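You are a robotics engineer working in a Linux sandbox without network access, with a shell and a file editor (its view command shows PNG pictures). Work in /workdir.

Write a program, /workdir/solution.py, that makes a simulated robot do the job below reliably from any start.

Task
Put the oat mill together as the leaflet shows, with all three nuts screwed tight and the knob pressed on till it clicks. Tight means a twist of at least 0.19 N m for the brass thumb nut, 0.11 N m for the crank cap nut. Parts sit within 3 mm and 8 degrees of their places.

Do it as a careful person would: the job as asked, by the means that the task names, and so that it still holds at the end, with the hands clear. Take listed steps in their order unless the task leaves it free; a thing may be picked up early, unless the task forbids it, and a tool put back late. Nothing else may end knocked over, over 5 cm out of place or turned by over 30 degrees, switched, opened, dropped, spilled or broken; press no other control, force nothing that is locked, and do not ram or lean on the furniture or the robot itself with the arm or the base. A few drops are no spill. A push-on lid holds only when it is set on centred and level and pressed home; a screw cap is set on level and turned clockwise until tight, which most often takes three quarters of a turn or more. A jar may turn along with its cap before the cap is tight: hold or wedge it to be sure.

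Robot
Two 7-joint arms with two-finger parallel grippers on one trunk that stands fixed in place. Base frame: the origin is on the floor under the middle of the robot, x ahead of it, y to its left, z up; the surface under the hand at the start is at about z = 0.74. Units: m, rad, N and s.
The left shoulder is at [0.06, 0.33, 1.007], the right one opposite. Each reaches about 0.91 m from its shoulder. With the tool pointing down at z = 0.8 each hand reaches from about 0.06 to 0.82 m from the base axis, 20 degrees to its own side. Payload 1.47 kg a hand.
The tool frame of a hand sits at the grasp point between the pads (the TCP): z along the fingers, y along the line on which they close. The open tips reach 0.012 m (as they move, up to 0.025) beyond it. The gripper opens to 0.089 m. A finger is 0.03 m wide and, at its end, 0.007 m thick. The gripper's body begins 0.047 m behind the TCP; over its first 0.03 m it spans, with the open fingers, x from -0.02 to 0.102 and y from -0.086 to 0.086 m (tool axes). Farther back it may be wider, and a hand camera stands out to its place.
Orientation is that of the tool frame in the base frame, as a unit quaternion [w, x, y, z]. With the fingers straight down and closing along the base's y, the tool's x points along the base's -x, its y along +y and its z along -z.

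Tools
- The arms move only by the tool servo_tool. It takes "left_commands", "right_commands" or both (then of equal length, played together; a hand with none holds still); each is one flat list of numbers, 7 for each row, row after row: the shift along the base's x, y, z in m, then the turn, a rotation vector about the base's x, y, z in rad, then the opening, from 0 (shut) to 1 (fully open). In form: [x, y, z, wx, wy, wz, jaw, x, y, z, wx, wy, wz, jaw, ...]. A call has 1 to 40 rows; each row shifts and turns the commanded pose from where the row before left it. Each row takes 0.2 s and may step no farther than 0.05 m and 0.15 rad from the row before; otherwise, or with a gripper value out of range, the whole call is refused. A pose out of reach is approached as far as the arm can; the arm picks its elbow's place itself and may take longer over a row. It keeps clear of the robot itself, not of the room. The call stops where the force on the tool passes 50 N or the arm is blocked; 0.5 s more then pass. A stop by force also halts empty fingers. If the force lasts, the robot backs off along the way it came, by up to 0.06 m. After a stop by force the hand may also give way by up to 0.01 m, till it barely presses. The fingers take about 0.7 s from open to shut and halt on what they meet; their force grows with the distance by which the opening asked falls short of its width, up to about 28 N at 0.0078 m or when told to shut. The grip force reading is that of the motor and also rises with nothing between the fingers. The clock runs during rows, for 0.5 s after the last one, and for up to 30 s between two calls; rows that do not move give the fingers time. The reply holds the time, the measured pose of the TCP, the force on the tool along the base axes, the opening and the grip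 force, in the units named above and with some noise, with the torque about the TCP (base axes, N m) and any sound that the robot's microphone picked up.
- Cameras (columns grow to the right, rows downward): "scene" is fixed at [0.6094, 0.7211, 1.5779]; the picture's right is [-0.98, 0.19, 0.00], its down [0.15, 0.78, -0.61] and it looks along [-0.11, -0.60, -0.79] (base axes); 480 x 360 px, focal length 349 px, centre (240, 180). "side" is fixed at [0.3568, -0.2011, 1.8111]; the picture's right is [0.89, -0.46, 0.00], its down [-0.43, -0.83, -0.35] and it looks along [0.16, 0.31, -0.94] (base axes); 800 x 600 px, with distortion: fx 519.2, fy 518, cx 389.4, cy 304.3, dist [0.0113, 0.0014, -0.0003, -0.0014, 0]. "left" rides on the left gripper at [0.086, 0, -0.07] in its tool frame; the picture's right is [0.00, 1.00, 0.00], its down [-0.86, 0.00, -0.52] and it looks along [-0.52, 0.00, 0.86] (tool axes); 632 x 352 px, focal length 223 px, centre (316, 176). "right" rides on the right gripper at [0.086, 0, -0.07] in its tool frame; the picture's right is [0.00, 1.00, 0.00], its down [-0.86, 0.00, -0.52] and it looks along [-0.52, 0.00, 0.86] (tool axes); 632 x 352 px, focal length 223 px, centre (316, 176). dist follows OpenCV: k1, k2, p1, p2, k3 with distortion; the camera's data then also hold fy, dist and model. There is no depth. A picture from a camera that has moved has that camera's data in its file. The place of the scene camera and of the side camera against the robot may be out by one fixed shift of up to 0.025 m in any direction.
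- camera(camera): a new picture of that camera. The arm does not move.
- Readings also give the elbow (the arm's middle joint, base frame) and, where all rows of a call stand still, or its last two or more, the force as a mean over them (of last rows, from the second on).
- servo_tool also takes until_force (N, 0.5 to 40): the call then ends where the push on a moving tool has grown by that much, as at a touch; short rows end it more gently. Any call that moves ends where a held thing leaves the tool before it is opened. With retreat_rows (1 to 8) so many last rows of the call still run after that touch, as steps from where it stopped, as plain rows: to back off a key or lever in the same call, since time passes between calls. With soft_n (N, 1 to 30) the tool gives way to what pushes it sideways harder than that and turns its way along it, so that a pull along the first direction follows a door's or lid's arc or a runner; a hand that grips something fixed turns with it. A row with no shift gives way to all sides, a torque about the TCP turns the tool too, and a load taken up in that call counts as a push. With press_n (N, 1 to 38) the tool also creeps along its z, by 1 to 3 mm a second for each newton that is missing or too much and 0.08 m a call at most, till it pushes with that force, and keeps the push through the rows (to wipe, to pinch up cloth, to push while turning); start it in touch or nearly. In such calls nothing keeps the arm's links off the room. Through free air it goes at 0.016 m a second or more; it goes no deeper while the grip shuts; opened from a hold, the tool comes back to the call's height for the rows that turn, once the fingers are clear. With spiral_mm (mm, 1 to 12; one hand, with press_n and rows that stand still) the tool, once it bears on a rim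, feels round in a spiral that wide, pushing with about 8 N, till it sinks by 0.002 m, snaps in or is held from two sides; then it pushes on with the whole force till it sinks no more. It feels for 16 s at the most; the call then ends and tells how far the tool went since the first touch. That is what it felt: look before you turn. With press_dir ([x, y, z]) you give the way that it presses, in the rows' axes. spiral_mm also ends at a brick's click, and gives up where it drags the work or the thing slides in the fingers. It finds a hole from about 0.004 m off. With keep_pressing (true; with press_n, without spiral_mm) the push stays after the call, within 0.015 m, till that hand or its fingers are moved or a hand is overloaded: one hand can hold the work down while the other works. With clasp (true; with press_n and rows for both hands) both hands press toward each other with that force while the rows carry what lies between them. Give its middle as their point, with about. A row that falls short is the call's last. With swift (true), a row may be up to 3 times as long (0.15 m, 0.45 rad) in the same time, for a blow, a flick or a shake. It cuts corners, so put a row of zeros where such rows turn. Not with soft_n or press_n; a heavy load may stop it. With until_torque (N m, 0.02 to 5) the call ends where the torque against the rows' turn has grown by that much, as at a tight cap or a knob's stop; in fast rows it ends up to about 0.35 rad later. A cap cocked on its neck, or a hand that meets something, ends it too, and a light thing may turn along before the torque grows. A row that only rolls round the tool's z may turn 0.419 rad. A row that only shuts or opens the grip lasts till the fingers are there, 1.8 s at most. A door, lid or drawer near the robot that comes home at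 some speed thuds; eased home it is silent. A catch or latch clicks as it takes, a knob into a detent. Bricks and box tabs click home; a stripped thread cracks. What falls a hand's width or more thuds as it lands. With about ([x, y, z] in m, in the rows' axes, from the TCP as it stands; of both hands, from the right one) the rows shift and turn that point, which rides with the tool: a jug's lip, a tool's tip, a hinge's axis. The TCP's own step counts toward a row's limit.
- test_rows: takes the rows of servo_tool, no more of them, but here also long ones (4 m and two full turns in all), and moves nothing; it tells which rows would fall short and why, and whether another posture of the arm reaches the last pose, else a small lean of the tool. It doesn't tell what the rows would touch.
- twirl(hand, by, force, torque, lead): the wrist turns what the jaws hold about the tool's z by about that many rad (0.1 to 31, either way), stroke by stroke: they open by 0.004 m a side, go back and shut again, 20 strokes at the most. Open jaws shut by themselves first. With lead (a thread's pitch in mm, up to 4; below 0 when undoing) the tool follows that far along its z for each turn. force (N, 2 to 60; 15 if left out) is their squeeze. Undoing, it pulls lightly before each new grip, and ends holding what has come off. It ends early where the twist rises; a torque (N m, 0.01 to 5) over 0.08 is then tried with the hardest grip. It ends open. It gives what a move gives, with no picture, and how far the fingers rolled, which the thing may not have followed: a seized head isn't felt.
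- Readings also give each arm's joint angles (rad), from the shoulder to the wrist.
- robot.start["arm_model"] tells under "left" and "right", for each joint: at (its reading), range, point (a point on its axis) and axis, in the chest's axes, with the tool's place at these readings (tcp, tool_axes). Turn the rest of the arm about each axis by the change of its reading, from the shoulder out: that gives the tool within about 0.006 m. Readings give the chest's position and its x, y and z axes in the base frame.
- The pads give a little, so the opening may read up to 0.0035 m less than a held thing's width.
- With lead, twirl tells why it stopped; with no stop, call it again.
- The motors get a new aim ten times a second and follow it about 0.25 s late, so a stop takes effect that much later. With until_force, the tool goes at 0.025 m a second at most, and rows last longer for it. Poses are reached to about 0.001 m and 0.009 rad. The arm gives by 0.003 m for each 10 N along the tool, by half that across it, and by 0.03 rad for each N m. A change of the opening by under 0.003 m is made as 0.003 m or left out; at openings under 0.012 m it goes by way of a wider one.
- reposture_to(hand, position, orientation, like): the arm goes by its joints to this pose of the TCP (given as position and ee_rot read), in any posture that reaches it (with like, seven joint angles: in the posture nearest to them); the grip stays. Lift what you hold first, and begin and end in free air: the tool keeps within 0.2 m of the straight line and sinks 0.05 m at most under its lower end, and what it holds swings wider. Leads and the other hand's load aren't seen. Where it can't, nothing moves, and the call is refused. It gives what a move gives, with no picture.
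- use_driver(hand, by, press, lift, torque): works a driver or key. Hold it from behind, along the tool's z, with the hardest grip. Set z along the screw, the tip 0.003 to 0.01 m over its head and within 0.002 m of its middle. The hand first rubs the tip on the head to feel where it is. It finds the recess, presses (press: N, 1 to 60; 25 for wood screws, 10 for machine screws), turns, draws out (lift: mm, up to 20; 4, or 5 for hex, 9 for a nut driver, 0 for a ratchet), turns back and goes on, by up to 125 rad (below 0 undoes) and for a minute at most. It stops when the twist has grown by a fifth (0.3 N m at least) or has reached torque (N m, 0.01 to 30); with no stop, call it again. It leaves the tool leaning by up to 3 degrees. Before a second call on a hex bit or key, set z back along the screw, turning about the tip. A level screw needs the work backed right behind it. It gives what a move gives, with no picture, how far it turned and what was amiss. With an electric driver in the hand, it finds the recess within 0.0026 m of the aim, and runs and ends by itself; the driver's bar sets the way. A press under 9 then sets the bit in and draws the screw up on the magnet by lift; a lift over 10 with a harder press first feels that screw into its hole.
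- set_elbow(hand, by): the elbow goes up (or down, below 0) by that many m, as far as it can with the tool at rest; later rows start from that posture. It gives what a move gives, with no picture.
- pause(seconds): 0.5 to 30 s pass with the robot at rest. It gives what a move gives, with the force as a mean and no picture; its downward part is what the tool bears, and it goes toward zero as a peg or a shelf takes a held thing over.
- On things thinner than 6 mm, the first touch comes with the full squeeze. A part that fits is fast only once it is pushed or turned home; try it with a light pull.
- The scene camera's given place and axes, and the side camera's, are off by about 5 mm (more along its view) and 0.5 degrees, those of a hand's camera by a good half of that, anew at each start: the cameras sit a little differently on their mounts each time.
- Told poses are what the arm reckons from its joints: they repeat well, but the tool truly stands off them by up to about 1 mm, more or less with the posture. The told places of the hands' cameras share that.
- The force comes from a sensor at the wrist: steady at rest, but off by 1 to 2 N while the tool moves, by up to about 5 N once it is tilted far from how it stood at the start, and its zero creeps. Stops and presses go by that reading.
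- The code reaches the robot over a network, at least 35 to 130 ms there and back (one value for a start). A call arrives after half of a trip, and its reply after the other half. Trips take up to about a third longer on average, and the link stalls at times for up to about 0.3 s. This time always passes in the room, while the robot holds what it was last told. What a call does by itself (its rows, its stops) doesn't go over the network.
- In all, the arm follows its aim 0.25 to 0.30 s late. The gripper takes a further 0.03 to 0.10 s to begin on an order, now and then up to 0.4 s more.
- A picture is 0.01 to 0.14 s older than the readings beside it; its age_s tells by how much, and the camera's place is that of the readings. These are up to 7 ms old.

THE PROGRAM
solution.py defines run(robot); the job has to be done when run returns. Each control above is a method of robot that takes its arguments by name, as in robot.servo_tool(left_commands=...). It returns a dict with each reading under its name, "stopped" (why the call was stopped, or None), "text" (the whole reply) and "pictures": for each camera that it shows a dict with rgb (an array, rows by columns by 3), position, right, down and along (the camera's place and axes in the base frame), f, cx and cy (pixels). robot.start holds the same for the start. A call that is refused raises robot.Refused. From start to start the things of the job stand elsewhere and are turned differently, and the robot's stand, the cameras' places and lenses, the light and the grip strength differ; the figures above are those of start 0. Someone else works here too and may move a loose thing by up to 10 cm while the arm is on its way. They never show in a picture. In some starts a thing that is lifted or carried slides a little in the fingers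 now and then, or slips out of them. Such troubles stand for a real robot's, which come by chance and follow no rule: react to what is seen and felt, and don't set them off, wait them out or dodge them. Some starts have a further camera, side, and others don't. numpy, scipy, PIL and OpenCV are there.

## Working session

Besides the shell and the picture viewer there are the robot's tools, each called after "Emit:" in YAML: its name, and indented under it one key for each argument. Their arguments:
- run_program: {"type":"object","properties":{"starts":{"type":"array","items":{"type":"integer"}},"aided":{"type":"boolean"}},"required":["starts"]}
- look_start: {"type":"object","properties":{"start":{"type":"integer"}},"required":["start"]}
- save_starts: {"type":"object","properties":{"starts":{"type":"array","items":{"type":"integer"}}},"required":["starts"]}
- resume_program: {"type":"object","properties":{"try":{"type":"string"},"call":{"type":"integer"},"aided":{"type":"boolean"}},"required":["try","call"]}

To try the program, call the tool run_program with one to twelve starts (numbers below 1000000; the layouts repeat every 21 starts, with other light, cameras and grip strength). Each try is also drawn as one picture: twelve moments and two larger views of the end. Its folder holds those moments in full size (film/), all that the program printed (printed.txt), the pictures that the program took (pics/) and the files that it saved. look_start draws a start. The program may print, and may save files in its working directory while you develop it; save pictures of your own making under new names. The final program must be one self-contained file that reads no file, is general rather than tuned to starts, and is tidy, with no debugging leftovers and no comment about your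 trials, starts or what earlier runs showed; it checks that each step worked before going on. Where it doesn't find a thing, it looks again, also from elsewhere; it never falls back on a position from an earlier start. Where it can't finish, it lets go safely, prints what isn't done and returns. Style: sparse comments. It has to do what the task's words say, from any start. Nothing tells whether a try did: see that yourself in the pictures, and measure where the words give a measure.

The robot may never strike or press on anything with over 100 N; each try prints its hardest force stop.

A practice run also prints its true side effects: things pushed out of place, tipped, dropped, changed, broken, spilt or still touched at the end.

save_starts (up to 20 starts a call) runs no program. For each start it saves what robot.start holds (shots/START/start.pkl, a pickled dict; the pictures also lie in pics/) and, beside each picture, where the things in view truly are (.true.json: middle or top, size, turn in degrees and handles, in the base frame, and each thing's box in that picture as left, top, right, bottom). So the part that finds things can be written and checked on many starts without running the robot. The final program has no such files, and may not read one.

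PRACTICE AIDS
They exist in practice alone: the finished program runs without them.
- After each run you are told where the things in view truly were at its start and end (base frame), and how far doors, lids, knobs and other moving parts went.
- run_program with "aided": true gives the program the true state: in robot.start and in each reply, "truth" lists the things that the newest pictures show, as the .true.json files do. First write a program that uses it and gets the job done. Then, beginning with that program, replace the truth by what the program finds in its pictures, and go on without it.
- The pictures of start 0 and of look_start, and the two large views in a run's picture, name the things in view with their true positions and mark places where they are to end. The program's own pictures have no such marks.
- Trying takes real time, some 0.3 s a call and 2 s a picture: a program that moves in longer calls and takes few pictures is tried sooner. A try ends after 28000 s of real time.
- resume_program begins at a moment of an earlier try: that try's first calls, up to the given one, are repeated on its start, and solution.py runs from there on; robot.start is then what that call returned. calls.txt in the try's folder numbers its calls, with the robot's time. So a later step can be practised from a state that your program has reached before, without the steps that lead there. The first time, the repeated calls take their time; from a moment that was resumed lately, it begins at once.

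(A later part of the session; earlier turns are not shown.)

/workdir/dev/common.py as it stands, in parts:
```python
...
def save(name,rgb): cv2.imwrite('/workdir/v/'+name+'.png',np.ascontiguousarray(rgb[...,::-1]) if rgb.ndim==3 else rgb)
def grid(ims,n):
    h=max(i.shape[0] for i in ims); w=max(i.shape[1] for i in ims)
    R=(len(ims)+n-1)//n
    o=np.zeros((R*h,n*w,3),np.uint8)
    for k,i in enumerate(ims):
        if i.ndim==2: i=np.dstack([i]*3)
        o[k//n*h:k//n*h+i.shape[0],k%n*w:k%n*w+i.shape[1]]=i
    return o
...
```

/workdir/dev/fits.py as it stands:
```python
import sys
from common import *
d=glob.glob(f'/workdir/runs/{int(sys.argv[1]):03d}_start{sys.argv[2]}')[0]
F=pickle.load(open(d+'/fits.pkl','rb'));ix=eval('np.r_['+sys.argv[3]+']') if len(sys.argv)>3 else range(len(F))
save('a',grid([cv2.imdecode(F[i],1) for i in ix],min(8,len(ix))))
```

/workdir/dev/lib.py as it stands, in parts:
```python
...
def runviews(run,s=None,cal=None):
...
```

```bash
cd /workdir && dev/lg 037 112 995 1052 190; dev/pr 037 112 1049 1130 | cut -c1-1500
```

```text
 #995 1786s l servo 5 [ 0. 0. -2.7] uf8} -> [633.1 90.6 948.5] F [-1.3 1. 3.4] w17.9 M [-0.07 -0.08 0.01]
 #996 1787s l servo 7 [ 0. 0. -6.1] uf4.8} -> [633.2 90.6 948.1] F [-1.3 1. 3.7] w17.9 M [-0.07 -0.1 0.01] row 4 (left hand): touch"}
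 PROBING z168.8 [ 1. 0.8 -27.9] push [] next [ 0.6 1.4 -24.5]
 #997 1788s l servo 2 [-0.7 0.6 2. ] uf10} -> [632.7 90.7 949.5] F [-0.8 -0.4 2. ] w17.9 M [-0.05 -0.03 0. ]
 #998 1790s l servo 5 [ 0. 0. -2.2] uf4.8} -> [632.5 90.9 948.2] F [-0.6 -0.1 2.5] w17.9 M [-0.04 -0.06 0. ]
 #999 1792s l servo 7 [ 0. 0. -5.8] uf4.8} -> [632.5 90.7 946.5] F [-1. 0.2 3.6] w17.9 M [-0.02 -0.11 0.01] row 5 (left hand): touch"}
 load [-0.4 0.3 30.4 yaw 0.1 lean 174.8@0] v292 ag 0.34/0.72
 PROBING z167.2 [0.8 1.1 0. ] push [] next [0. 0. 0.]
 #1001 1793s l servo 2 [-0.5 -1.1 2. ] uf10} -> [632.5 90. 949. ] F [-1. 2.5 2.2] w17.9 M [ 0.05 -0.07 0. ]
 #1002 1793s l servo 1 [-0. 0.3 0. ] -> [632.4 90. 949. ] F [-0.6 1.6 2.9] w17.9
 #1003 1795s l servo 7 [ 0. 0. -5.5] uf8} -> [632.2 90.3 945.6] F [-0.6 2.1 5.7] w17.9 M [-0.01 -0.12 0.01]
 PROBING z166.3 [0.2 0.7 0.1] push [] next [-0.6 0.8 7. ]
 #1004 1796s l servo 3 [-1. 0.1 4.6] uf10} -> [631.5 90.3 947.6] F [-0.6 2.6 2.3] w17.9 M [ 0.01 -0.09 0. ]
 #1005 1797s l servo 1 [0. 0.3 0. ] -> [631.8 90.1 947.4] F [-0.1 2. 2.3] w17.9
 #1006 1799s l servo 6 [ 0. 0. -3.9] uf8} -> [631.7 90.3 944.6] F [0.2 1.5 3.7] w17.9 M [ 0. -0.09 0. ]
 #1007 1801s l servo 5 [ 0. 0. -2.2] uf4.8} -> [631.8 90.2 943.5] F [0.1 1.6 6. ] w17.9 M [-0.05 -0.07 0. ]
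 sunk crank 164.6 for 163.5 off [0.1 0.6]
 sunk crank 164.6 for 164.0 off [0. 0.]
 #1008 1803s l servo 13 [ 0. 0. -14.6] uf4.8} -> [631.2 90.7 935.9] F [-0.4 0.9 3.9] w17.9 M [ 0.03 -0.1 0.01] row 7 (left hand): touch"}
 sunk crank 157.0 for 150.0 off [-0.7 0.6]
 #1009 1805s l servo 9 [0.8 0. 0. ] uf6} -> [632. 90.8 935.7] F [-0.7 0.9 3.2] w17.9 M [ 0.03 -0.11 0. ]
 #1010 1806s l servo 3 [0. 0. 0.] -> [631.9 90.5 935.8] F [-0.7 0.5 3. ] w27.2
 #1011 1808s l servo 5 [ 0. 0. 30.] -> [631.5 90.2 966.3] F [-0.6 0.5 3. ] w27.2
 GONE crank confirm [293] 0.40 1.0 fit108
 #1013 1810s l servo 3 [0. 0. 0.] -> [631.5 90.3 966. ] F [-0.6 0.4 3. ] w89.0
 #1014 1812s l repos -> [ 592.3 48.1 1044.9] F [-0.9 0.4 3.2] w89.0
 #1016 1814s l repos -> [ 614.5 14.8 1044.3] F [-0.7 0.3 2.8] w89.0
 #1018 1816s l repos -> [ 636.9 27.3 1044.2] F [-0.7 0.5 2.9] w89.0
 #1020 1818s l repos -> [ 653.7 62.3 1044.5] F [-0.6 0.7 3.2] w89.0
 #1022 1820s l repos -> [ 650.4 86.9 1044.9] F [-0.7 0.3 3.2] w89.0
 #1024 1822s l repos -> [ 609.4 84.3 1044.8] F [-0.7 0.5 3.3] w89.0
STEP 15 cap nut call 1025
PLAN cap nut [591.8 -216.5 748.7 yaw -180.0 lean 0.0@-18] cost 4.3 right pitch 10 w 24+16 cpu 297
 #1026 1826s r servo 3 [0. 0. 0.] -> [ 360.3 -289.9 1087.3] F [-1.4 0.5 0.7] w39.7
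 #1027 1829s l repos -> [ 360.2 369.7 1087.1] F [-0.5 0.4 3.3] w89.0
 #1028 1832s r repos -> [ 592.4 -209.5 836.5] F [-1. 0.8 0.9] w39.7
 fit109 pick cap nut v[300] [591.7 -215.2 748.7 yaw -180.0 lean 0.0@-85] moved [-0.1 1.3 -0. ] [ 0. 0. -0.] ag 0.79
 #1030 1833s r servo 1 [ -0.1 -2.2 -19.7] -> [ 591.3 -211.8 816.7] F [-1.4 0.8 0.7] w39.7
 #1031 1836s r servo 11 [ 0. -6.9 -39.4] uf6} -> [ 591.8 -219. 778.3] F [-1. 1. 0.6] w39.7 M [-0.12 -0.16 0.01]
 fit110 pick cap nut v[300, 301] [591.7 -215.2 748.7 yaw -180.0 lean 0.0@-83] moved [-0. 0. 0.] [ 0. 0. -0.] ag 0.68
 #1033 1838s r servo 3 [0. 0. 0.] -> [ 591.8 -219. 778.4] F [-0.9 0.9 0.6] w24.0
 fit111 fit_load cap nut v[302] [-9.4 0.2 28.3 yaw 90.0 lean 170.0@0] moved [-0.5 0.2 -0.3] [ 0. -0. -0.3] ag 0.54
 #1035 1840s r servo 7 [ 0. 0. 30.] -> [ 591.6 -218.9 807.7] F [-0.9 1. 0.4] w24.0
 load [-9.4 0.2 28.3 yaw 90.1 lean 170.0@0] v303 ag 0.74/0.72
 #1037 1843s r servo 8 [ 0. 0. 200.] -> [ 591.9 -219.1 1007.1] F [-0.9 0.7 0. ] w24.0
0.4,0.3,0.1:189.2 -0.5,0.,-0.4:189.2 0.1,-0.8,-0.4:189.0 1.2,-0.3,-0.4:188.8 -0.6,1.6,-0.4:189.0 -1.1,-1.3,-0.4:189.1 -1.3,0.4,-0.4:189.1 0.4,1.,-0.4:189.1 1.,0.2,-0.4:189.0 0.8,-1.1,-0.4:189.2 0.1,-1.3,-0.4:189.0 -1.7,-0.8,-0.4:188.9 0.6,1.2,-0.4:188.9 -0.6,1.1,-0.4:188.9 2.,0.6,-0.4:188.9 1.2,-1.5,-0.4:188.9 -1.1,1.6,-0.4:189.0 -0.4,1.6,-0.4:189.0 -1.9,0.3,-0.4:188.9 -0.2,-2.,-0.4:188.8 1.3,-1.,-0.4:188.9 -0.3,-0.5,-0.4:188.7 1.4,0.9,-0.4:188.9 0.9,2.7,-0.5:188.8 -0.8,1.9,-0.4:188.7 -0.4,-2.2,-0.4:188.7 -2.6,1.1,-0.4:188.8 -1.,0.6,-0.4:188.9 0.7,-2.5,-0.4:188.7 -1.1,-1.5,-0.4:189.0 1.7,-1.7,-0.4:188.8 -2.6,-0.3,-0.4:188.8 1.9,-0.8,-0.4:188.8 2.9,0.1,-0.4:188.5 1.5,1.5,-0.4:188.3 -2.1,2.4,-0.4:188.6 -0.2,1.7,-0.4:188.5 2.,2.,-0.4:188.2 3.7,1.9,-0.4:188.5 -2.6,-1.5,-0.4:188.2
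```

```bash
cd /workdir && dev/lg 037 112 1038 1066 190; dev/lg 037 112 1120 1165 170 | grep -v "repos" </dev/stdin | head -30
```

```text
 #1038 1844s r servo 1 [0. 0. 4.9] -> [ 592. -219.1 1012.5] F [-1.7 0.7 0.4] w24.0
 #1039 1846s r repos -> [ 610.5 133.8 1012.5] F [-1.8 -0.3 1.5] w24.0
 #1040 1848s r servo 2 [ 0. 0. -25.] -> [611.3 132.8 987.5] F [-1.2 0.5 0.5] w24.0
 #1042 1850s r servo 5 [ 50.1 -86.5 0. ] -> [660.8 46.2 987.4] F [-0.9 0.3 0.8] w24.0
 load [-9.4 0.2 28.3 yaw 90.1 lean 170.0@0] v305 ag 0.71/0.72
 fit112 fit base v[304, 305] [631.9 88.2 747.8 yaw -90.0 lean 0.0@-41] moved [ 0.5 -2.8 -0.8] [0. 0. 0.] ag 0.53
 #1044 1851s r servo 3 [-24.6 40.4 -8. ] -> [636.3 87. 979.4] F [-1.2 0.4 0.4] w24.0
 #1045 1852s r servo 3 [0. 0. 0.] -> [636.4 86.9 979.5] F [-1.2 0.4 0.6] w24.0
 sunk cap nut 201.4 for 201 off [0. 0.]
 load [-9.4 0.2 28.3 yaw 90.2 lean 170.0@0] v306 ag 0.65/0.72
 fit113 locate crank v[304, 305, 306] [630.3 83.7 904.6 yaw -87.9 lean 0.1@-99] moved [-1.1 -0.7 -0.1] [ 0.1 -0. 2.1] ag 0.12
 #1047 1854s r servo 2 [-2.5 -0.7 0.4] -> [633.9 86.9 979.3] F [-1.4 0.5 0.7] w24.0
 #1048 1856s r servo 11 [ 0. 0. -11.8] uf4.8} -> [633.6 86. 967.9] F [-1.4 0. 0.7] w24.0 M [ 0. -0.2 -0.03]
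 sunk cap nut 189.8 for 189.4 off [-0.2 0. ]
 sunk cap nut 189.8 for 194.4 off [0. 0.]
 #1049 1858s r servo 9 [ 0. 0. -9.4] uf4.8} -> [633.9 86.3 967.7] F [-1.5 0.1 1.3] w24.0 M [ 0.01 -0.21 -0.03] row 5 (right hand): touch"}
 load [-9.4 0.2 28.3 yaw 90.0 lean 170.0@0] v307 ag 0.58/0.72
 PROBING z189.2 [0.4 0.3 0.1] push [] next [-0.3 -0.3 -0. ]
 #1051 1859s r servo 2 [-0.6 -0.5 2. ] uf10} -> [632.7 85.8 969.3] F [-1.3 0.2 0.9] w24.0 M [ 0.01 -0.18 -0.03]
 #1052 1861s r servo 6 [ 0. 0. -4.7] uf4.8} -> [633.2 86.1 967.7] F [-1.4 0. 3.8] w24.0 M [ 0. -0.17 -0.03]
 PROBING z189.2 [-0.5 0. -0.4] push [] next [ 0.3 -0.5 -0. ]
 #1053 1862s r servo 3 [ 0.6 -0.6 4.7] uf10} -> [633.6 85.2 969. ] F [-1. 0.3 0.4] w24.0 M [-0.01 -0.16 -0.03]
 #1054 1864s r servo 6 [ 0. 0. -4.4] uf4.8} -> [633.8 85.3 967.5] F [-1.4 0.1 3.7] w24.0 M [-0.01 -0.15 -0.03]
 PROBING z189.0 [ 0.1 -0.8 -0.4] push [] next [ 1.1 -0.3 -0. ]
 #1055 1865s r servo 2 [0.9 0.5 4.2] uf10} -> [634.7 86. 969.4] F [-1.2 0.7 0.4] w24.0 M [-0.06 -0.18 -0.04]
 #1056 1866s r servo 6 [ 0. 0. -4.8] uf4.8} -> [634.9 85.8 967.3] F [-1.4 0.4 4.7] w24.0 M [-0.06 -0.14 -0.04]
 PROBING z188.8 [ 1.2 -0.3 -0.4] push [] next [-0.3 0.8 -0. ]
 #1057 1868s r servo 3 [-1.6 1.1 4.6] uf10} -> [633.6 86.9 968.8] F [-1.4 0.2 0.8] w24.0 M [ 0.01 -0.19 -0.03]
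 #1058 1869s r servo 6 [ 0. 0. -4.2] uf4.8} -> [633.1 87.6 967.5] F [-1.5 0. 4.2] w24.0 M [ 0.01 -0.21 -0.03]
 PROBING z189.0 [-0.6 1.6 -0.4] push [] next [-0.8 -0.8 -0. ]
 #1059 1870s r servo 3 [-0.4 -2.3 4.4] uf10} -> [632.9 84.5 968.6] F [-1.7 0.4 0.7] w24.0 M [-0.02 -0.24 -0.04]
 #1060 1872s r servo 6 [ 0. 0. -4.] uf4.8} -> [632.6 84.8 967.6] F [-1.9 0.2 3.4] w24.0 M [ 0.02 -0.23 -0.03]
 PROBING z189.1 [-1.1 -1.3 -0.4] push [] next [-1.1 0.5 -0. ]
 #1061 1873s r servo 2 [-0.1 1.8 4.1] uf10} -> [632.8 86.8 968.6] F [-1.2 0.4 0.6] w24.0 M [-0.02 -0.18 -0.04]
 #1062 1875s r servo 6 [ 0. 0. -4.] uf4.8} -> [632.4 86.5 967.6] F [-1.4 0.4 3.2] w24.0 M [-0.01 -0.23 -0.04]
 PROBING z189.1 [-1.3 0.4 -0.4] push [] next [ 0.3 1.1 -0. ]
 #1063 1876s r servo 2 [1.4 0.7 4. ] uf10} -> [633.9 86.6 969. ] F [-1.4 0.9 0.4] w24.0 M [-0.09 -0.21 -0.05]
 #1064 1878s r servo 6 [ 0. 0. -4.4] uf4.8} -> [634.1 87.1 967.6] F [-1.4 0.1 4.2] w24.0 M [-0.01 -0.16 -0.03]
 PROBING z189.1 [ 0.4 1. -0.4] push [] next [ 1.4 0.5 -0. ]
 #1065 1879s r servo 3 [ 0.8 -0.5 4.3] uf10} -> [634.6 86.3 969. ] F [-1.4 0.6 0.5] w24.0 M [-0.05 -0.2 -0.04]
 #1066 1881s r servo 6 [ 0. 0. -4.4] uf4.8} -> [634.7 86.3 967.5] F [-1.8 0.2 4. ] w24.0 M [-0.06 -0.21 -0.04]
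 PROBING z189.0 [ 1. 0.2 -0.4] push [] next [ 0.8 -1.1 -0. ]
 #1120 1960s r servo 5 [ 0. 0. -3.1] uf4.8} -> [631.6 88.5 967.1] F [-1.6 0.2 2.9] w23.7 M [ 0. -0.27 -0.05]
 PROBING z188.6 [-2.1 2.4 -0.4] push [] next [ 0.3 1.9 -0. ]
 #1121 1961s r servo 2 [ 2.2 -0.5 3.4] uf10} -> [633.6 88. 968.2] F [-1.7 0.3 0.3] w23.7 M [-0.01 -0.26 -0.04]
 #1122 1963s r servo 6 [ 0. 0. -3.6] uf4.8} -> [633.5 87.8 967. ] F [-2. 0. 3.] w23.7 M [ 0.04 -0.27 -0.04]
 PROBING z188.5 [-0.2 1.7 -0.4] push [] next [ 2.5 1.4 -0. ]
 #1123 1964s r servo 2 [ 2.5 -0.3 3.5] uf10} -> [635.8 88.1 967.2] F [-1.6 -0.1 0.4] w23.7 M [ 0.06 -0.23 -0.04]
 #1124 1965s r servo 5 [ 0. 0. -2.6] uf4.8} -> [635.8 88.1 966.7] F [-1.7 0.3 2.3] w23.7 M [ 0. -0.26 -0.04]
 PROBING z188.2 [ 2. 2. -0.4] push [] next [ 3.3 2.2 -0. ]
 #1125 1966s r servo 2 [1.1 0.2 2.3] uf10} -> [637.3 88.1 967.4] F [-1.9 0.3 0.3] w23.7 M [ 0. -0.28 -0.05]
 #1126 1968s r servo 5 [ 0. 0. -2.8] uf4.8} -> [637.4 88. 967. ] F [-1.9 0.2 3. ] w23.7 M [ 0. -0.24 -0.04]
 PROBING z188.5 [ 3.7 1.9 -0.4] push [] next [-2.5 -1.4 -0. ]
 #1127 1969s r servo 3 [-6.3 -3.3 3.1] uf10} -> [630.6 84.4 968. ] F [-1.5 0.5 0.3] w23.7 M [-0.02 -0.23 -0.04]
 #1128 1971s r servo 6 [ 0. 0. -3.4] uf4.8} -> [631.1 84.6 966.7] F [-1.4 -0. 3.1] w23.7 M [ 0.05 -0.19 -0.03]
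 PROBING z188.2 [-2.6 -1.5 -0.4] push [] next [-1.1 2.8 -0. ]
 #1129 1972s r servo 3 [1.4 4.2 3.1] uf10} -> [632.5 89.1 967.4] F [-1.8 0.1 0.4] w23.7 M [ 0.03 -0.27 -0.03]
 #1130 1974s r servo 5 [ 0. 0. -2.8] uf4.8} -> [632.3 89. 966.7] F [-2. -0.3 2.8] w23.7 M [ 0.06 -0.27 -0.03]
PRINT Trying again: the cap nut does not go in.
STEP 15 cap nut call 1130
 #1131 1975s r servo 2 [ 0. 0. 32.3] -> [632.4 88.9 997.4] F [-1.7 0.9 0.8] w23.7
 #1133 1980s r servo 8 [ 0. 0. -175.] -> [514.2 81.2 797.9] F [-1.6 0.7 0.4] w23.7
 load [-9.8 0.2 28.2 yaw 90.0 lean 169.9@0] v308 ag 0.70/0.72
 #1135 1984s r servo 18 [ 0.3 -0.4 -24. ] uf3} -> [514.7 81.4 777.9] F [-1.6 0.4 0.7] w23.7 M [-0.03 -0.21 0.01] row 18 (right hand): touch"}
 #1136 1985s r servo 3 [0. 0. 0.] -> [514.7 81.4 777.9] F [-1.4 0.6 0.3] w32.6
 #1137 1987s r servo 5 [ 0. 0. 30.] -> [514.7 81.2 808. ] F [-1.5 0.3 0.3] w32.6
 #1138 1988s r servo 3 [ 0. 0. 75.] -> [514.7 81.4 882.4] F [-1.6 0.3 -0.4] w32.6
 GONE crank recover [309, 310, 311, 312, 313, 314] 0.24 1.2 fit114
 fit115 find_on_mill crank v[315, 316, 317, 318, 319, 320] [632.4 86.2 910.4 yaw -87.7 lean 6.8@87] moved [ 0.1 -0. 0.9] [-6.9 0.4 0.1] ag 0.16
 #1165 2031s l servo 3 [ 0. 0. -50.] -> [591.8 45.4 905. ] F [-0.5 0.5 3.3] w89.0
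```

```bash
cd /workdir && dev/lg 037 112 935 966 170 | tail -32; cd dev; python fits.py 037 112 103:116 >/dev/null 2>&1; echo ok
```

```text
 #940 1709s l servo 5 [99.9 3.9 60.6] -> [534.4 142.8 901.2] F [-0.4 0.5 2.7] w89.0
 #942 1711s l servo 3 [0. 0. 0.] -> [534.3 143.1 901. ] F [-0.3 0.5 2.8] w34.6
 #943 1712s l servo 4 [-50. -1.9 -60.3] -> [483.6 140.6 840.4] F [-0.3 0.6 2.9] w34.6
 fit103 pick crank v[281, 282, 283] [485.1 126.8 750.7 yaw 92.4 lean 12.5@91] moved [-0.1 0.2 0.4] [1.3 0.6 0.1] ag 0.47
 #945 1713s l servo 1 [ 0.8 -4.1 -20. ] -> [485.1 136.4 821.5] F [-0.3 0.7 3.1] w34.6
 #946 1716s l servo 12 [ 0. -5.2 -39.7] uf6} -> [484.8 131.4 781. ] F [-0.6 0.8 2.9] w34.6 M [-0.03 -0.08 0.01]
 fit104 pick crank v[281, 282, 283, 284] [485.1 126.8 751.0 yaw 92.4 lean 12.8@90] moved [0.1 0. 0.1] [-0.3 0.4 0. ] ag 0.48
 #948 1718s l servo 3 [0. 0. 0.] -> [484.7 131.5 781. ] F [-0.5 0.5 2.9] w17.9
 fit105 fit_load crank v[285] [-0.8 0.3 30.3 yaw 0.1 lean 174.9@0] moved [-0.1 0.4 -0. ] [ 0. -0.1 0.1] ag 0.36
 #950 1720s l servo 7 [ 0. 0. 30.] -> [485.6 131.1 811.5] F [-0.7 0.6 2. ] w17.9
 load [-0.8 0.3 30.3 yaw 0.1 lean 174.8@0] v286 ag 0.67/0.72
 #952 1722s l servo 8 [ 0. 0. 200.] -> [ 484.1 131.3 1011.1] F [-0.7 0.3 2.4] w17.9
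 #953 1726s l repos -> [679.1 104.8 988.3] F [-0.6 0.5 1.9] w17.9
 #955 1728s l servo 5 [-94.4 -32.9 0. ] -> [584.5 73. 987.6] F [-0.7 0.1 2.4] w17.9
 load [-0.5 0.3 30.3 yaw 0.1 lean 174.8@0] v288 ag 0.31/0.72
 fit106 fit base v[287, 288] [631.4 91.0 748.5 yaw -90.1 lean 0.0@-153] moved [-0.4 0. -0.1] [ 0. -0. -0.2] ag 0.56
 #957 1730s l servo 3 [46.7 16.8 -8. ] -> [631.3 88.9 980.2] F [-0.8 0.7 2. ] w17.9
 #958 1731s l servo 3 [0. 0. 0.] -> [631.3 89.3 980.2] F [-0.7 0.4 2.2] w17.9
 sunk crank 201.3 for 201 off [0. 0.]
 load [-0.4 0.3 30.4 yaw 0.1 lean 174.8@0] v289 ag 0.33/0.72
 fit107 locate axle v[287, 288, 289] [632.2 90.1 824.7 yaw -11.1 lean 1.6@-90] moved [ 0.4 -0.1 -0. ] [0. 0.2 0. ] ag 0.00
 #960 1732s l servo 2 [0.6 0. 0.3] -> [631.5 89.3 980.4] F [-0.5 0.4 2.5] w17.9
 #961 1736s l servo 16 [ 0. 0. -20.5] uf4.8} -> [631.6 89.5 958.8] F [-0.6 0.6 2.2] w17.9 M [ 0.03 -0.06 0.01]
 sunk crank 179.9 for 181 off [-0. 0.2]
 sunk crank 179.9 for 190 off [0. 0.]
 #962 1737s l servo 14 [ 0. 0. -16.4] uf4.8} -> [631.8 89.4 957.3] F [-0.6 0.6 3.5] w17.9 M [ 0.03 -0.02 0. ] row 5 (left hand): touch"}
 load [-0.3 0.3 30.4 yaw 0.1 lean 174.8@0] v290 ag 0.34/0.72
 PROBING z178.0 [ 0.2 -0.4 0.2] push [] next [ 0. 0. -10.5]
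 #964 1739s l servo 4 [0.3 0.3 2. ] uf10} -> [632.2 90.1 959.4] F [-0.4 0.5 2.2] w17.9 M [ 0.01 -0.05 -0.01]
 #965 1741s l servo 7 [ 0. 0. -5.1] uf4.8} -> [632.5 89.6 957.4] F [-1.6 0.9 7.2] w17.9 M [ 0.01 -0.04 0. ] row 6 (left hand): touch"}
 PROBING z178.1 [ 0.2 0. -10.8] push [] next [-0.3 0.3 0. ]
 #966 1742s l servo 4 [-1.1 0.4 2. ] uf10} -> [632. 89.5 958.8] F [-0.2 0.2 2.6] w17.9 M [0.07 0.01 0. ]
ok
```

View /workdir/v/a.png

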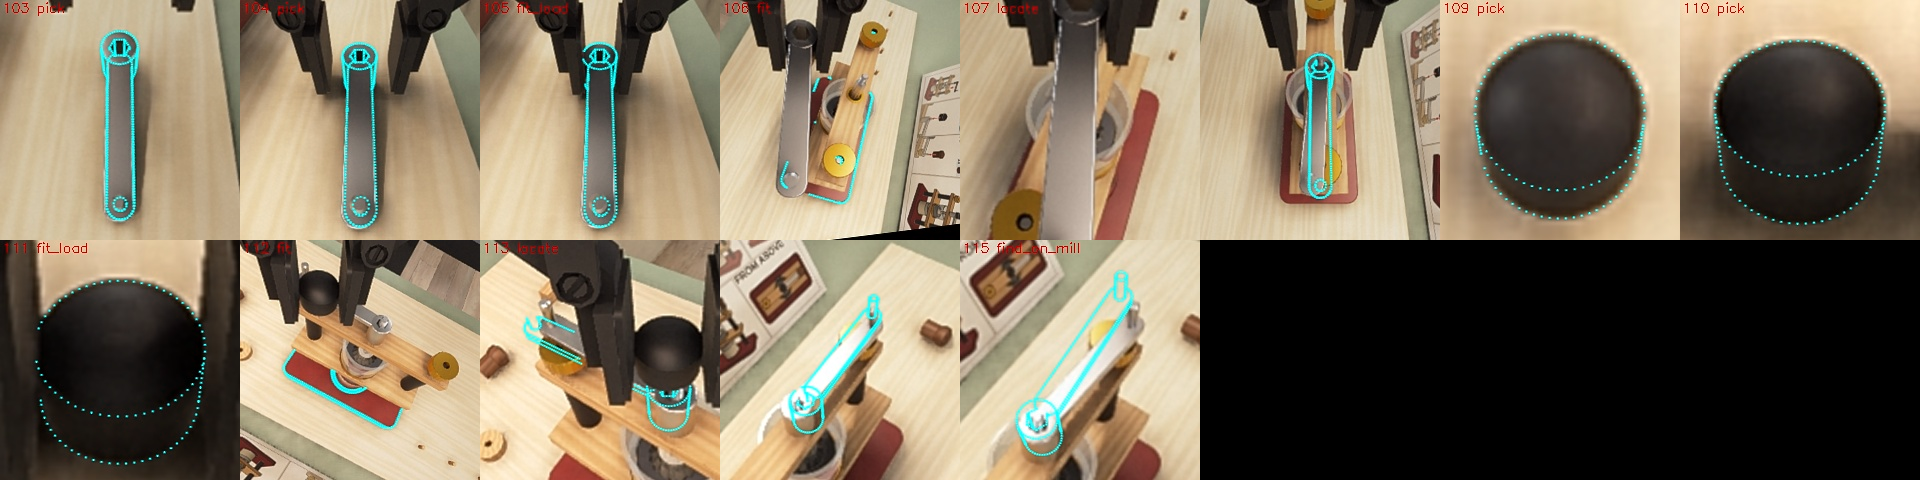

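```bash
cd /workdir; dev/lg 037 113 345 390 170 | grep -v "repos" </dev/stdin | tail -36; dev/pr 037 113 383 464 | cut -c1-900; dev/pr 037 113 514 595 | cut -c1-500;  grep -n "ring" runs/037_start113/log.txt | grep "fit\|PLAN\|FOUND\|GONE" | cut -c1-150 | sed -n 1,40p
```

```text
 load [-0.0 -0.0 27.6 yaw -51.0 lean 175.1@0] v106 ag 0.58/0.67
 #352 534s l servo 17 [ 0. 0. -24.] uf3} -> [500.7 108.5 776.7] F [ 0. -0.3 -0.4] w42.5 M [0.05 0. 0.02] row 16 (left hand): touch"}
 #353 536s l servo 3 [0. 0. 0.] -> [500.7 108.5 776.7] F [ 0.1 -0.3 -0.2] w53.2
 #354 537s l servo 5 [ 0. 0. 30.] -> [500.4 108.9 806.4] F [ 0. -0.4 0. ] w53.2
PLAN ring burr [502.5 109.9 749.1 yaw 90.0 lean 0.0@102] cost 5.4 right pitch 60 w 44+16 cpu 110
 #355 542s r servo 3 [0. 0. 0.] -> [ 359.8 -290. 1087.1] F [-0.1 -0.2 -0.1] w59.5
 #356 543s l servo 1 [ 0. 0. 25.] -> [500.1 109.5 830.9] F [ 0.2 -0.3 -0.6] w53.2
 fit38 pick ring burr v[107] [504.0 111.6 749.1 yaw 91.1 lean 0.0@9] moved [1.5 1.7 0. ] [-0. 0. 1.2] ag 0.54
 #360 550s r servo 1 [ 18.8 0.7 -10. ] -> [457. 110.7 802.2] F [-0.3 -0.3 0.1] w59.5
 #361 553s r servo 11 [ 34.6 0.7 -20. ] uf6} -> [491.9 112.1 783.1] F [-0.2 -0.4 -0.2] w59.5 M [-0.01 0. 0.07]
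 fit39 pick ring burr v[107, 108] [504.2 111.5 749.1 yaw 91.5 lean 0.0@8] moved [ 0.2 -0.1 -0. ] [-0. 0. 0.4] ag 0.44
 #363 554s r servo 3 [0. 0. 0.] -> [491.9 112. 783.2] F [-0.2 -0.1 -0.1] w43.5
 fit40 fit_load ring burr v[109] [-23.3 -0.1 27.9 yaw -90.2 lean 120.0@-0] moved [ 0.1 -0.1 0.3] [-0. 0.1 0. ] ag 0.45
 #365 556s r servo 7 [ 0. 0. 30.] -> [492.6 111.3 812.8] F [-0.1 -0.3 -1.3] w43.5
 load [-23.3 -0.1 28.0 yaw -90.3 lean 120.1@-0] v110 ag 0.66/0.76
 #367 559s r servo 9 [ 0. 0. 225.] -> [ 492.8 110.9 1038.1] F [-0.1 -0.1 -1.7] w43.5
 #369 561s r servo 2 [ 0. 0. -25.] -> [620. 88.9 991.8] F [-0.4 0. -1.2] w43.5
 #371 562s r servo 2 [ 0. 0. 50.] -> [ 620.3 88.8 1042.5] F [ 0. -0.1 -1.9] w43.5
 #372 564s r servo 5 [ -0.9 -100. -50. ] -> [619.7 -11.1 992.1] F [-0.2 -0.2 -1.4] w43.5
 load [-23.3 -0.1 28.0 yaw -90.2 lean 120.1@-0] v112 ag 0.66/0.76
 fit41 fit base v[111, 112] [631.9 40.3 748.5 yaw -89.8 lean 0.0@-79] moved [ 0.1 0.8 -0.6] [0. 0. 0.1] ag 0.69
 #374 565s r servo 2 [ 0. 0. 42.] -> [ 619.5 -11.2 1034.1] F [-0.2 -0.1 -1.5] w43.5
 #375 567s r servo 5 [ 0.6 50.7 -50. ] -> [620. 40. 984.4] F [-0.1 -0.1 -1.4] w43.5
 #376 568s r servo 3 [0. 0. 0.] -> [620. 40. 984.1] F [-0.2 -0.1 -1.4] w43.5
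 sunk ring burr 200.7 for 201 off [0. 0.]
 load [-23.3 -0.1 28.0 yaw -90.2 lean 120.1@-0] v113 ag 0.64/0.76
 fit42 locate axle v[111, 112, 113] [632.6 40.1 825.2 yaw 90.2 lean 0.1@101] moved [-0. 0.1 0. ] [-0.1 -0. -0. ] ag 0.19
 #378 569s r servo 2 [-0.1 0.2 -0.3] -> [620.1 39.8 983.7] F [-0.2 -0.3 -1.3] w43.5
 #379 574s r servo 20 [ 0. 0. -25.8] uf4.8} -> [620.4 40.6 958.2] F [-0.3 -0.1 -1.3] w43.5 M [-0.02 0.03 0.04]
 sunk ring burr 174.8 for 174.5 off [0.4 0.4]
 #380 578s r servo 17 [ 0. 0. -66.8] uf6.5} -> [620.1 40.9 890.9] F [-0.2 -0.2 -1.4] w43.5 M [-0.02 -0.02 0.05]
 sunk ring burr 107.5 for 108 off [-0.3 0.3]
 load [-23.3 -0.1 28.0 yaw -90.2 lean 120.1@-0] v114 ag 0.58/0.76
 fit43 locate burr deck v[111, 112, 113, 114] [632.0 40.2 825.2 yaw -89.8 lean 0.0@-160] moved [-0.4 0.4 -0. ] [ 0. -0. 0.1] ag 0.45
 #382 579s r servo 2 [-0.5 -0.1 -0.6] -> [619.3 40.5 890.6] F [-0.1 -0.2 -1.4] w43.5
 #383 582s r servo 14 [ 0. 0. -16.2] uf4.8} -> [620. 40.2 879.1] F [0.1 0.1 0.1] w43.5 M [-0.06 0.02 0.04] row 11 (right hand): touch"}
0.4,-0.,-0.1:95.9 -0.8,0.7,-0.1:95.6 0.6,0.1,-0.1:95.8 -0.9,-0.1,-0.1:95.7 0.1,0.1,2.:95.8 -0.4,0.5,-1.9:95.8 0.8,-1.3,0.2:95.9 0.3,-0.4,-1.7:95.9 -0.1,-0.3,1.7:95.6 1.1,1.6,0.2:95.8 -0.4,-1.6,-1.4:95.7 0.3,1.1,1.9:95.6 0.8,0.5,-2.:95.5 1.5,0.1,-0.3:95.7 1.,-1.,1.7:95.6 0.1,1.7,-1.1:95.5 -1.1,-1.,0.9:95.7 1.7,1.1,2.:95.6 -1.2,-0.3,2.7:95.8 -0.8,-0.5,-3.1:95.9 0.4,-1.7,1.8:95.6 1.6,-0.4,-2.2:95.6 -0.5,0.7,2.9:95.6 -1.3,-0.2,-1.2:95.6 1.6,-0.1,2.7:95.4 -0.9,1.6,0.8:95.5 0.3,-0.4,-3.1:95.7 -1.8,0.5,0.9:95.5 0.7,-0.5,4.1:95.5 -0.9,1.4,-2.1:95.4 -0.1,0.8,-4.2:95.5 -0.2,-1.2,3.6:95.4 0.8,0.9,3.6:95.4 1.6,0.9,-2.1:95.6 -0.9,0.1,-3.:95.4 -1.1,-1.4,-2.2:95.4 0.6,-0.1,4.7:95.3 -1.9,-1.4,-0.:95.4 1.7,-0.6,0.6:95.4 1.,1.4,-3.1:95.5
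0.4,-0.2,0.1:96.0 0.3,0.3,-0.1:95.9 -1.,-0.,-0.2:96.1 -0.,-1.,-0.1:96.0 -0.2,-0.3,1.6:95.9 0.4,-0.6,-2.1:95.9 -0.3,0.3,-2.1:95.9 0.2,0.9,0.7:95.9 2.4,0.2,0.1:95.8 -1.6,0.7,0.1:95.7 1.6,-0.7,0.2:95.6 0.8,0.1,-1.1:96.0 -0.3,-1.4,-1.9:95.7 -1.2,-0.2,0.9:95.6 0.,0.1,2.7:95.8 1.9,0.7,2.2:95.6 0.5,-0.6,2.2:96.0 -0.2,1.3,-0.8:95.7 1.4,0.8,-2.8:95.8 1.,-1.4,-0.1:95.7 1.1,1.9,-0.9:95.7 -1.,0.9,1.6:95.8 -0.1,-1.3,1.9:95.8 1.7,0.6,2.7:95.5 -1.5,-1.,-3.:95.6 -1.,0.4,-3.:95.8 -0.7,-1.2,-0.3:95.6 1.2,1.,0.6:9
374:PLAN ring burr [732.2 107.7 749.1 yaw 44.7 lean 0.0@13] cost 6.4 left pitch 5 w 44+16 VIA [502.3 110.3 749.1 yaw 90.0 lean 0.0@0] cpu 106
381:  fit35 pick ring burr v[102] [732.0 107.4 749.1 yaw 45.8 lean 0.0@-109] moved [-0.2 -0.3 -0. ] [ 0.  -0.   1.1] ag 0.62
384:  fit36 pick ring burr v[102, 103] [732.0 107.4 749.1 yaw 46.2 lean 0.0@-20] moved [-0.  0.  0.] [-0.   0.   0.4] ag 0.41
386:  fit37 fit_load ring burr v[104] [-0.0 -0.0 27.6 yaw -50.9 lean 175.1@0] moved [ 0. -0.  0.] [ 0.   0.  -0.4] ag 0.25
397:PLAN ring burr [502.5 109.9 749.1 yaw 90.0 lean 0.0@102] cost 5.4 right pitch 60 w 44+16  cpu 110
403:  fit38 pick ring burr v[107] [504.0 111.6 749.1 yaw 91.1 lean 0.0@9] moved [1.5 1.7 0. ] [-0.   0.   1.2] ag 0.54
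406:  fit39 pick ring burr v[107, 108] [504.2 111.5 749.1 yaw 91.5 lean 0.0@8] moved [ 0.2 -0.1 -0. ] [-0.   0.   0.4] ag 0.44
408:  fit40 fit_load ring burr v[109] [-23.3 -0.1 27.9 yaw -90.2 lean 120.0@-0] moved [ 0.1 -0.1  0.3] [-0.   0.1  0. ] ag 0.45
573:PLAN ring burr [502.9 110.3 749.1 yaw 90.1 lean 0.0@156] cost 5.4 right pitch 60 w 44+16  cpu 116
578:  fit44 pick ring burr v[123] [502.1 110.8 749.1 yaw 89.6 lean 0.0@3] moved [-0.8  0.5  0. ] [-0.   0.  -0.5] ag 0.58
581:  fit45 pick ring burr v[123, 124] [501.9 110.8 749.2 yaw 89.4 lean 0.0@26] moved [-0.2  0.   0. ] [-0.   0.  -0.2] ag 0.50
583:  fit46 fit_load ring burr v[125] [-23.3 -0.2 26.8 yaw -89.8 lean 120.0@0] moved [ 0.1 -0.2 -0.1] [-0.1  0.   0.1] ag 0.45
747:PLAN ring burr [503.2 110.8 749.1 yaw 90.1 lean 0.0@89] cost 5.4 right pitch 60 w 44+16  cpu 122
752:  fit50 pick ring burr v[139] [503.4 111.2 749.1 yaw 89.3 lean 0.0@10] moved [0.3 0.4 0. ] [-0.   0.  -0.8] ag 0.58
755:  fit51 pick ring burr v[139, 140] [503.3 111.2 749.2 yaw 89.0 lean 0.0@25] moved [-0.1  0.   0. ] [-0.   0.  -0.2] ag 0.48
757:  fit52 fit_load ring burr v[141] [-23.8 -0.2 27.0 yaw -89.8 lean 120.1@-0] moved [ 0.  -0.2 -0.1] [-0.1 -0.   0.1] ag 0.45
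921:PLAN ring burr [502.8 110.7 749.1 yaw 89.8 lean 0.0@51] cost 5.4 right pitch 60 w 44+16  cpu 128
926:  fit56 pick ring burr v[155] [503.3 110.7 749.1 yaw 89.3 lean 0.0@1] moved [0.5 0.1 0. ] [-0.   0.  -0.5] ag 0.57
929:  fit57 pick ring burr v[155, 156] [503.2 110.8 749.2 yaw 89.2 lean 0.0@20] moved [-0.1  0.1  0. ] [-0.   0.  -0.1] ag 0.48
931:  fit58 fit_load ring burr v[157] [-23.8 -0.1 26.9 yaw -89.8 lean 119.9@0] moved [-0.1 -0.1 -0.3] [-0.1 -0.   0. ] ag 0.46
1095:PLAN ring burr [503.3 110.3 749.1 yaw 89.8 lean 0.0@106] cost 5.4 right pitch 60 w 44+16  cpu 135
1099:  GONE ring burr pick [171] 0.06 0.2 fit62
1116:FOUND ring burr 1.15 [521.5 196.1 749.9 yaw -99.1 lean 1.4@44]
1120:PLAN ring burr [521.7 196.3 749.1 yaw -99.1 lean 0.0@67] cost 6.4 right pitch 30 w 44+16  cpu 144
1126:  fit63 pick ring burr v[178] [521.3 198.3 749.1 yaw -99.1 lean 0.0@77] moved [-0.4  2.  -0. ] [-0.  0. -0.] ag 0.66
1129:  fit64 pick ring burr v[178, 179] [521.3 198.3 749.2 yaw -98.9 lean 0.1@79] moved [0.  0.1 0.1] [-0.1  0.   0.3] ag 0.59
1131:  fit65 fit_load ring burr v[180] [16.0 -0.1 34.9 yaw 0.1 lean 149.8@180] moved [ 0.2 -0.1 -0. ] [0.1 0.1 0.1] ag 0.56
1202:  fit75 locate ring burr v[191, 192, 193, 194] [633.6 38.8 837.2 yaw -90.3 lean 0.0@-30] moved [ 0.4 -1.6 -0. ] [ 0.   0.  -0.1] ag 0.41
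```

```bash
cd /workdir && dev/lg 037 113 384 400 150 | grep "uf4" </dev/stdin | cut -c1-140; sed -n 1,220p src/20_shapes.py | grep -n "RING\b\|DECK =\|CONE =" | cut -c1-260; cd dev; cat > q1.py <<'E'
from lib import *
V=runviews('037',113)
ims=[V[i].rgb if hasattr(V[i],'rgb') else V[i]['rgb'] for i in (107,113,114,115)]
ims=[cv2.resize(np.ascontiguousarray(im[40:340,166:466]),(600,600),interpolation=cv2.INTER_CUBIC) for im in ims]
save('a',grid(ims,2))
E
python q1.py
```

```text
 #386 585s r servo 6 [ 0. 0. -4.4] uf4.8} -> [618.7 40.9 878.8] F [-1.2 -0.6 2.7] w43.5 M [-0.12 0. 0.03]
 #388 588s r servo 6 [ 0. 0. -3.5] uf4.8} -> [620.1 40.3 879. ] F [-0.3 -0.4 2.1] w43.5 M [-0.03 -0.04 0.06]
 #390 590s r servo 6 [ 0. 0. -4.6] uf4.8} -> [618.6 40.1 878.9] F [-1. -0.6 2.7] w43.5 M [-0.12 -0.01 0.02]
 #392 593s r servo 6 [ 0. 0. -4.2] uf4.8} -> [619.7 39.9 879. ] F [-0.1 0.1 2.6] w43.5 M [-0.05 -0.01 0.05] row 6 (right hand): touch"}
 #394 596s r servo 6 [ 0. 0. -4.1] uf4.8} -> [619. 41.1 878.9] F [-1.3 -0.8 2.7] w43.5 M [-0.06 -0.01 0.05]
 #396 599s r servo 7 [ 0. 0. -4.9] uf4.8} -> [620.3 38.8 879. ] F [-0.1 -0.4 -0.1] w43.5 M [-0.02 -0.01 0.07] row 5 (right hand): touch"}
 #398 601s r servo 6 [ 0. 0. -4.7] uf4.8} -> [619.7 40.1 879. ] F [-1.7 -0.9 3.4] w43.5 M [-0.02 0.01 0.05] row 5 (right hand): touch"}
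 #400 604s r servo 7 [ 0. 0. -4.9] uf4.8} -> [619.4 39.5 878.7] F [-1.2 -0.5 3.3] w43.5 M [-0.04 0. 0.09] row 6 (right hand): touch"}
191:DECK = Shape("burr deck", [tube(23, 27, 12, 20), block(-28, 28, 4.2, 12, 20, cut=True), block(-82, 82, 28, 0, 12),
197:CONE = Shape("cone burr", [Lathe([(0, 0), (14, 0), (14, 3), (9.3, 16), (8.8, 17), (8.8, 28), (0, 28)]),
199:RING = Shape("ring burr", [block(-27, 27, 3, 0, 6), tube(0, 21.8, 0, 21.8),Traceback (most recent call last):
  File "/workdir/dev/q1.py", line 2, in <module>
    V=runviews('037',113)
  File "/workdir/dev/lib.py", line 16, in runviews
    f=open(rundir(run,s)+'/views.pkl','rb');V=[]
           ~~~~~~^^^^^^^
  File "/workdir/dev/lib.py", line 13, in rundir
    def rundir(run,s=None): return glob.glob(f'/workdir/runs/{run:03d}_start{"*" if s is None else s}')[0]
                                                             ^^^^^^^^^
ValueError: Unknown format code 'd' for object of type 'str'
```

View /workdir/v/a.png

```text
The path /workdir/v/a.png does not exist. Please provide a valid path.
```

```bash
cd /workdir/dev; sed -i "s/runviews('037',113)/runviews(37,113)/" q1.py; python q1.py; sed -n 186,222p ../src/20_shapes.py
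```

```text
CUP = Shape("flour cup", [Lathe([(0, 0), (27, 0), (27, 37), (24.5, 37), (24.5, 2), (0, 2)])],
            Grip(54, 8, 37), step=2)
SIEVE = Shape("flour sieve", [Lathe([(0, 0), (23, 0), (23, 6), (27, 6), (27, 18), (24.4, 18), (20.4, 7), (20.4, 1), (0, 1)])],
              Grip(54, 6, 18), step=2)
POST = Shape("spacer post", [tube(3.6, 9, 0, 56)], Grip(18, 10, 56))
DECK = Shape("burr deck", [tube(23, 27, 12, 20), block(-28, 28, 4.2, 12, 20, cut=True), block(-82, 82, 28, 0, 12),
                           tube(0, 17.5, 0, 12, cut=True), block(-1.5, 1.5, 18, 8, 12), tube(0, 7, 0, 12),
                           tube(0, 3.3, 0, 12, cut=True), *ROD_HOLES],
             Grip(56, 0, 12, SIDES, (0, -14, 14, -28, 28)), 180, 2)
AXLE = Shape("axle", [tube(0, 3, 0, 12), tube(0, 7, 12, 15), hexagon(8, 15, 101.5), tube(0, 2.6, 101.5, 113)],
             Grip(8, 60, 101, range(0, 360, 60)), 60, 1.5)
CONE = Shape("cone burr", [Lathe([(0, 0), (14, 0), (14, 3), (9.3, 16), (8.8, 17), (8.8, 28), (0, 28)]),
                           hexagon(8.6, 0, 28, cut=True)], Grip(17.6, 17, 28), 60, 1)
RING = Shape("ring burr", [block(-27, 27, 3, 0, 6), tube(0, 21.8, 0, 21.8),
                           Lathe([(0, 0), (15.8, 0), (14.7, 21.8), (0, 21.8)], cut=True)], Grip(44, 6, 21), 180)
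HOPPER = Shape("hopper", [tube(22.6, 26.4, 0, 15.6), Lathe([(22.6, 16.2), (26.4, 16.2), (28.5, 42), (25.8, 42)])],
               Grip(57, 28, 42), step=2, opaque=False)
BRIDGE = Shape("bridge", [block(-82, 82, 12, 0, 12), tube(0, 8.5, 0, 12), tube(0, 5.2, 0, 12, cut=True), *ROD_HOLES],
               Grip(24, 0, 12, SIDES, (0, -14, 14, -28, 28, -42, 42)), 180, 2)
NUT = Shape("thumb nut", [Lathe([(3, 0), (6, 0), (6, 5.5), (12.7, 6.2), (12.9, 11), (12.6, 16), (3, 16)])],
            Grip(26, 6, 15.5))
CRANK = Shape("crank", [tube(0, 9, 0, 24), rounded(3, 81, 6, 5.9, 20, 24), tube(0, 2.5, 24, 40, x=PIN_X),
                        hexagon(8.6, 0, 24, cut=True)], Grip(18, 0, 24, SIDES), 360)
CAP = Shape("cap nut", [Lathe([(3, 0), (12, 0), (12, 12.6), (8.5, 16), (4.5, 17.5), (0, 18), (0, 12), (3, 12)])],
            Grip(24, 0, 12))
KNOB = Shape("knob", [Lathe([(2.7, 0), (10.5, 0), (10.5, 17.5), (12.3, 22.5), (13, 29.5), (7, 34), (0, 34), (0, 16), (2.7, 16)])],
             Grip(26, 22, 32))
PIN_GRIP = Grip(5, 25, 40, at=frame(PIN_X * MM * EX))
KNOB_GRIP = Grip(26, 46, 56, at=PIN_GRIP.frame)
REVERSIBLE = (POST, BRIDGE)
SLATS = (DECK, BRIDGE)


def reversed_pose(shape, T):
    return turned(T, np.pi * T[:3, 0], apply(T, shape.centre))Traceback (most recent call last):
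  File "/workdir/dev/q1.py", line 3, in <module>
    ims=[V[i].rgb if hasattr(V[i],'rgb') else V[i]['rgb'] for i in (107,113,114,115)]
                             ~^^^
IndexError: tuple index out of range
```

View /workdir/v/a.png

```text
The path /workdir/v/a.png does not exist. Please provide a valid path.
```

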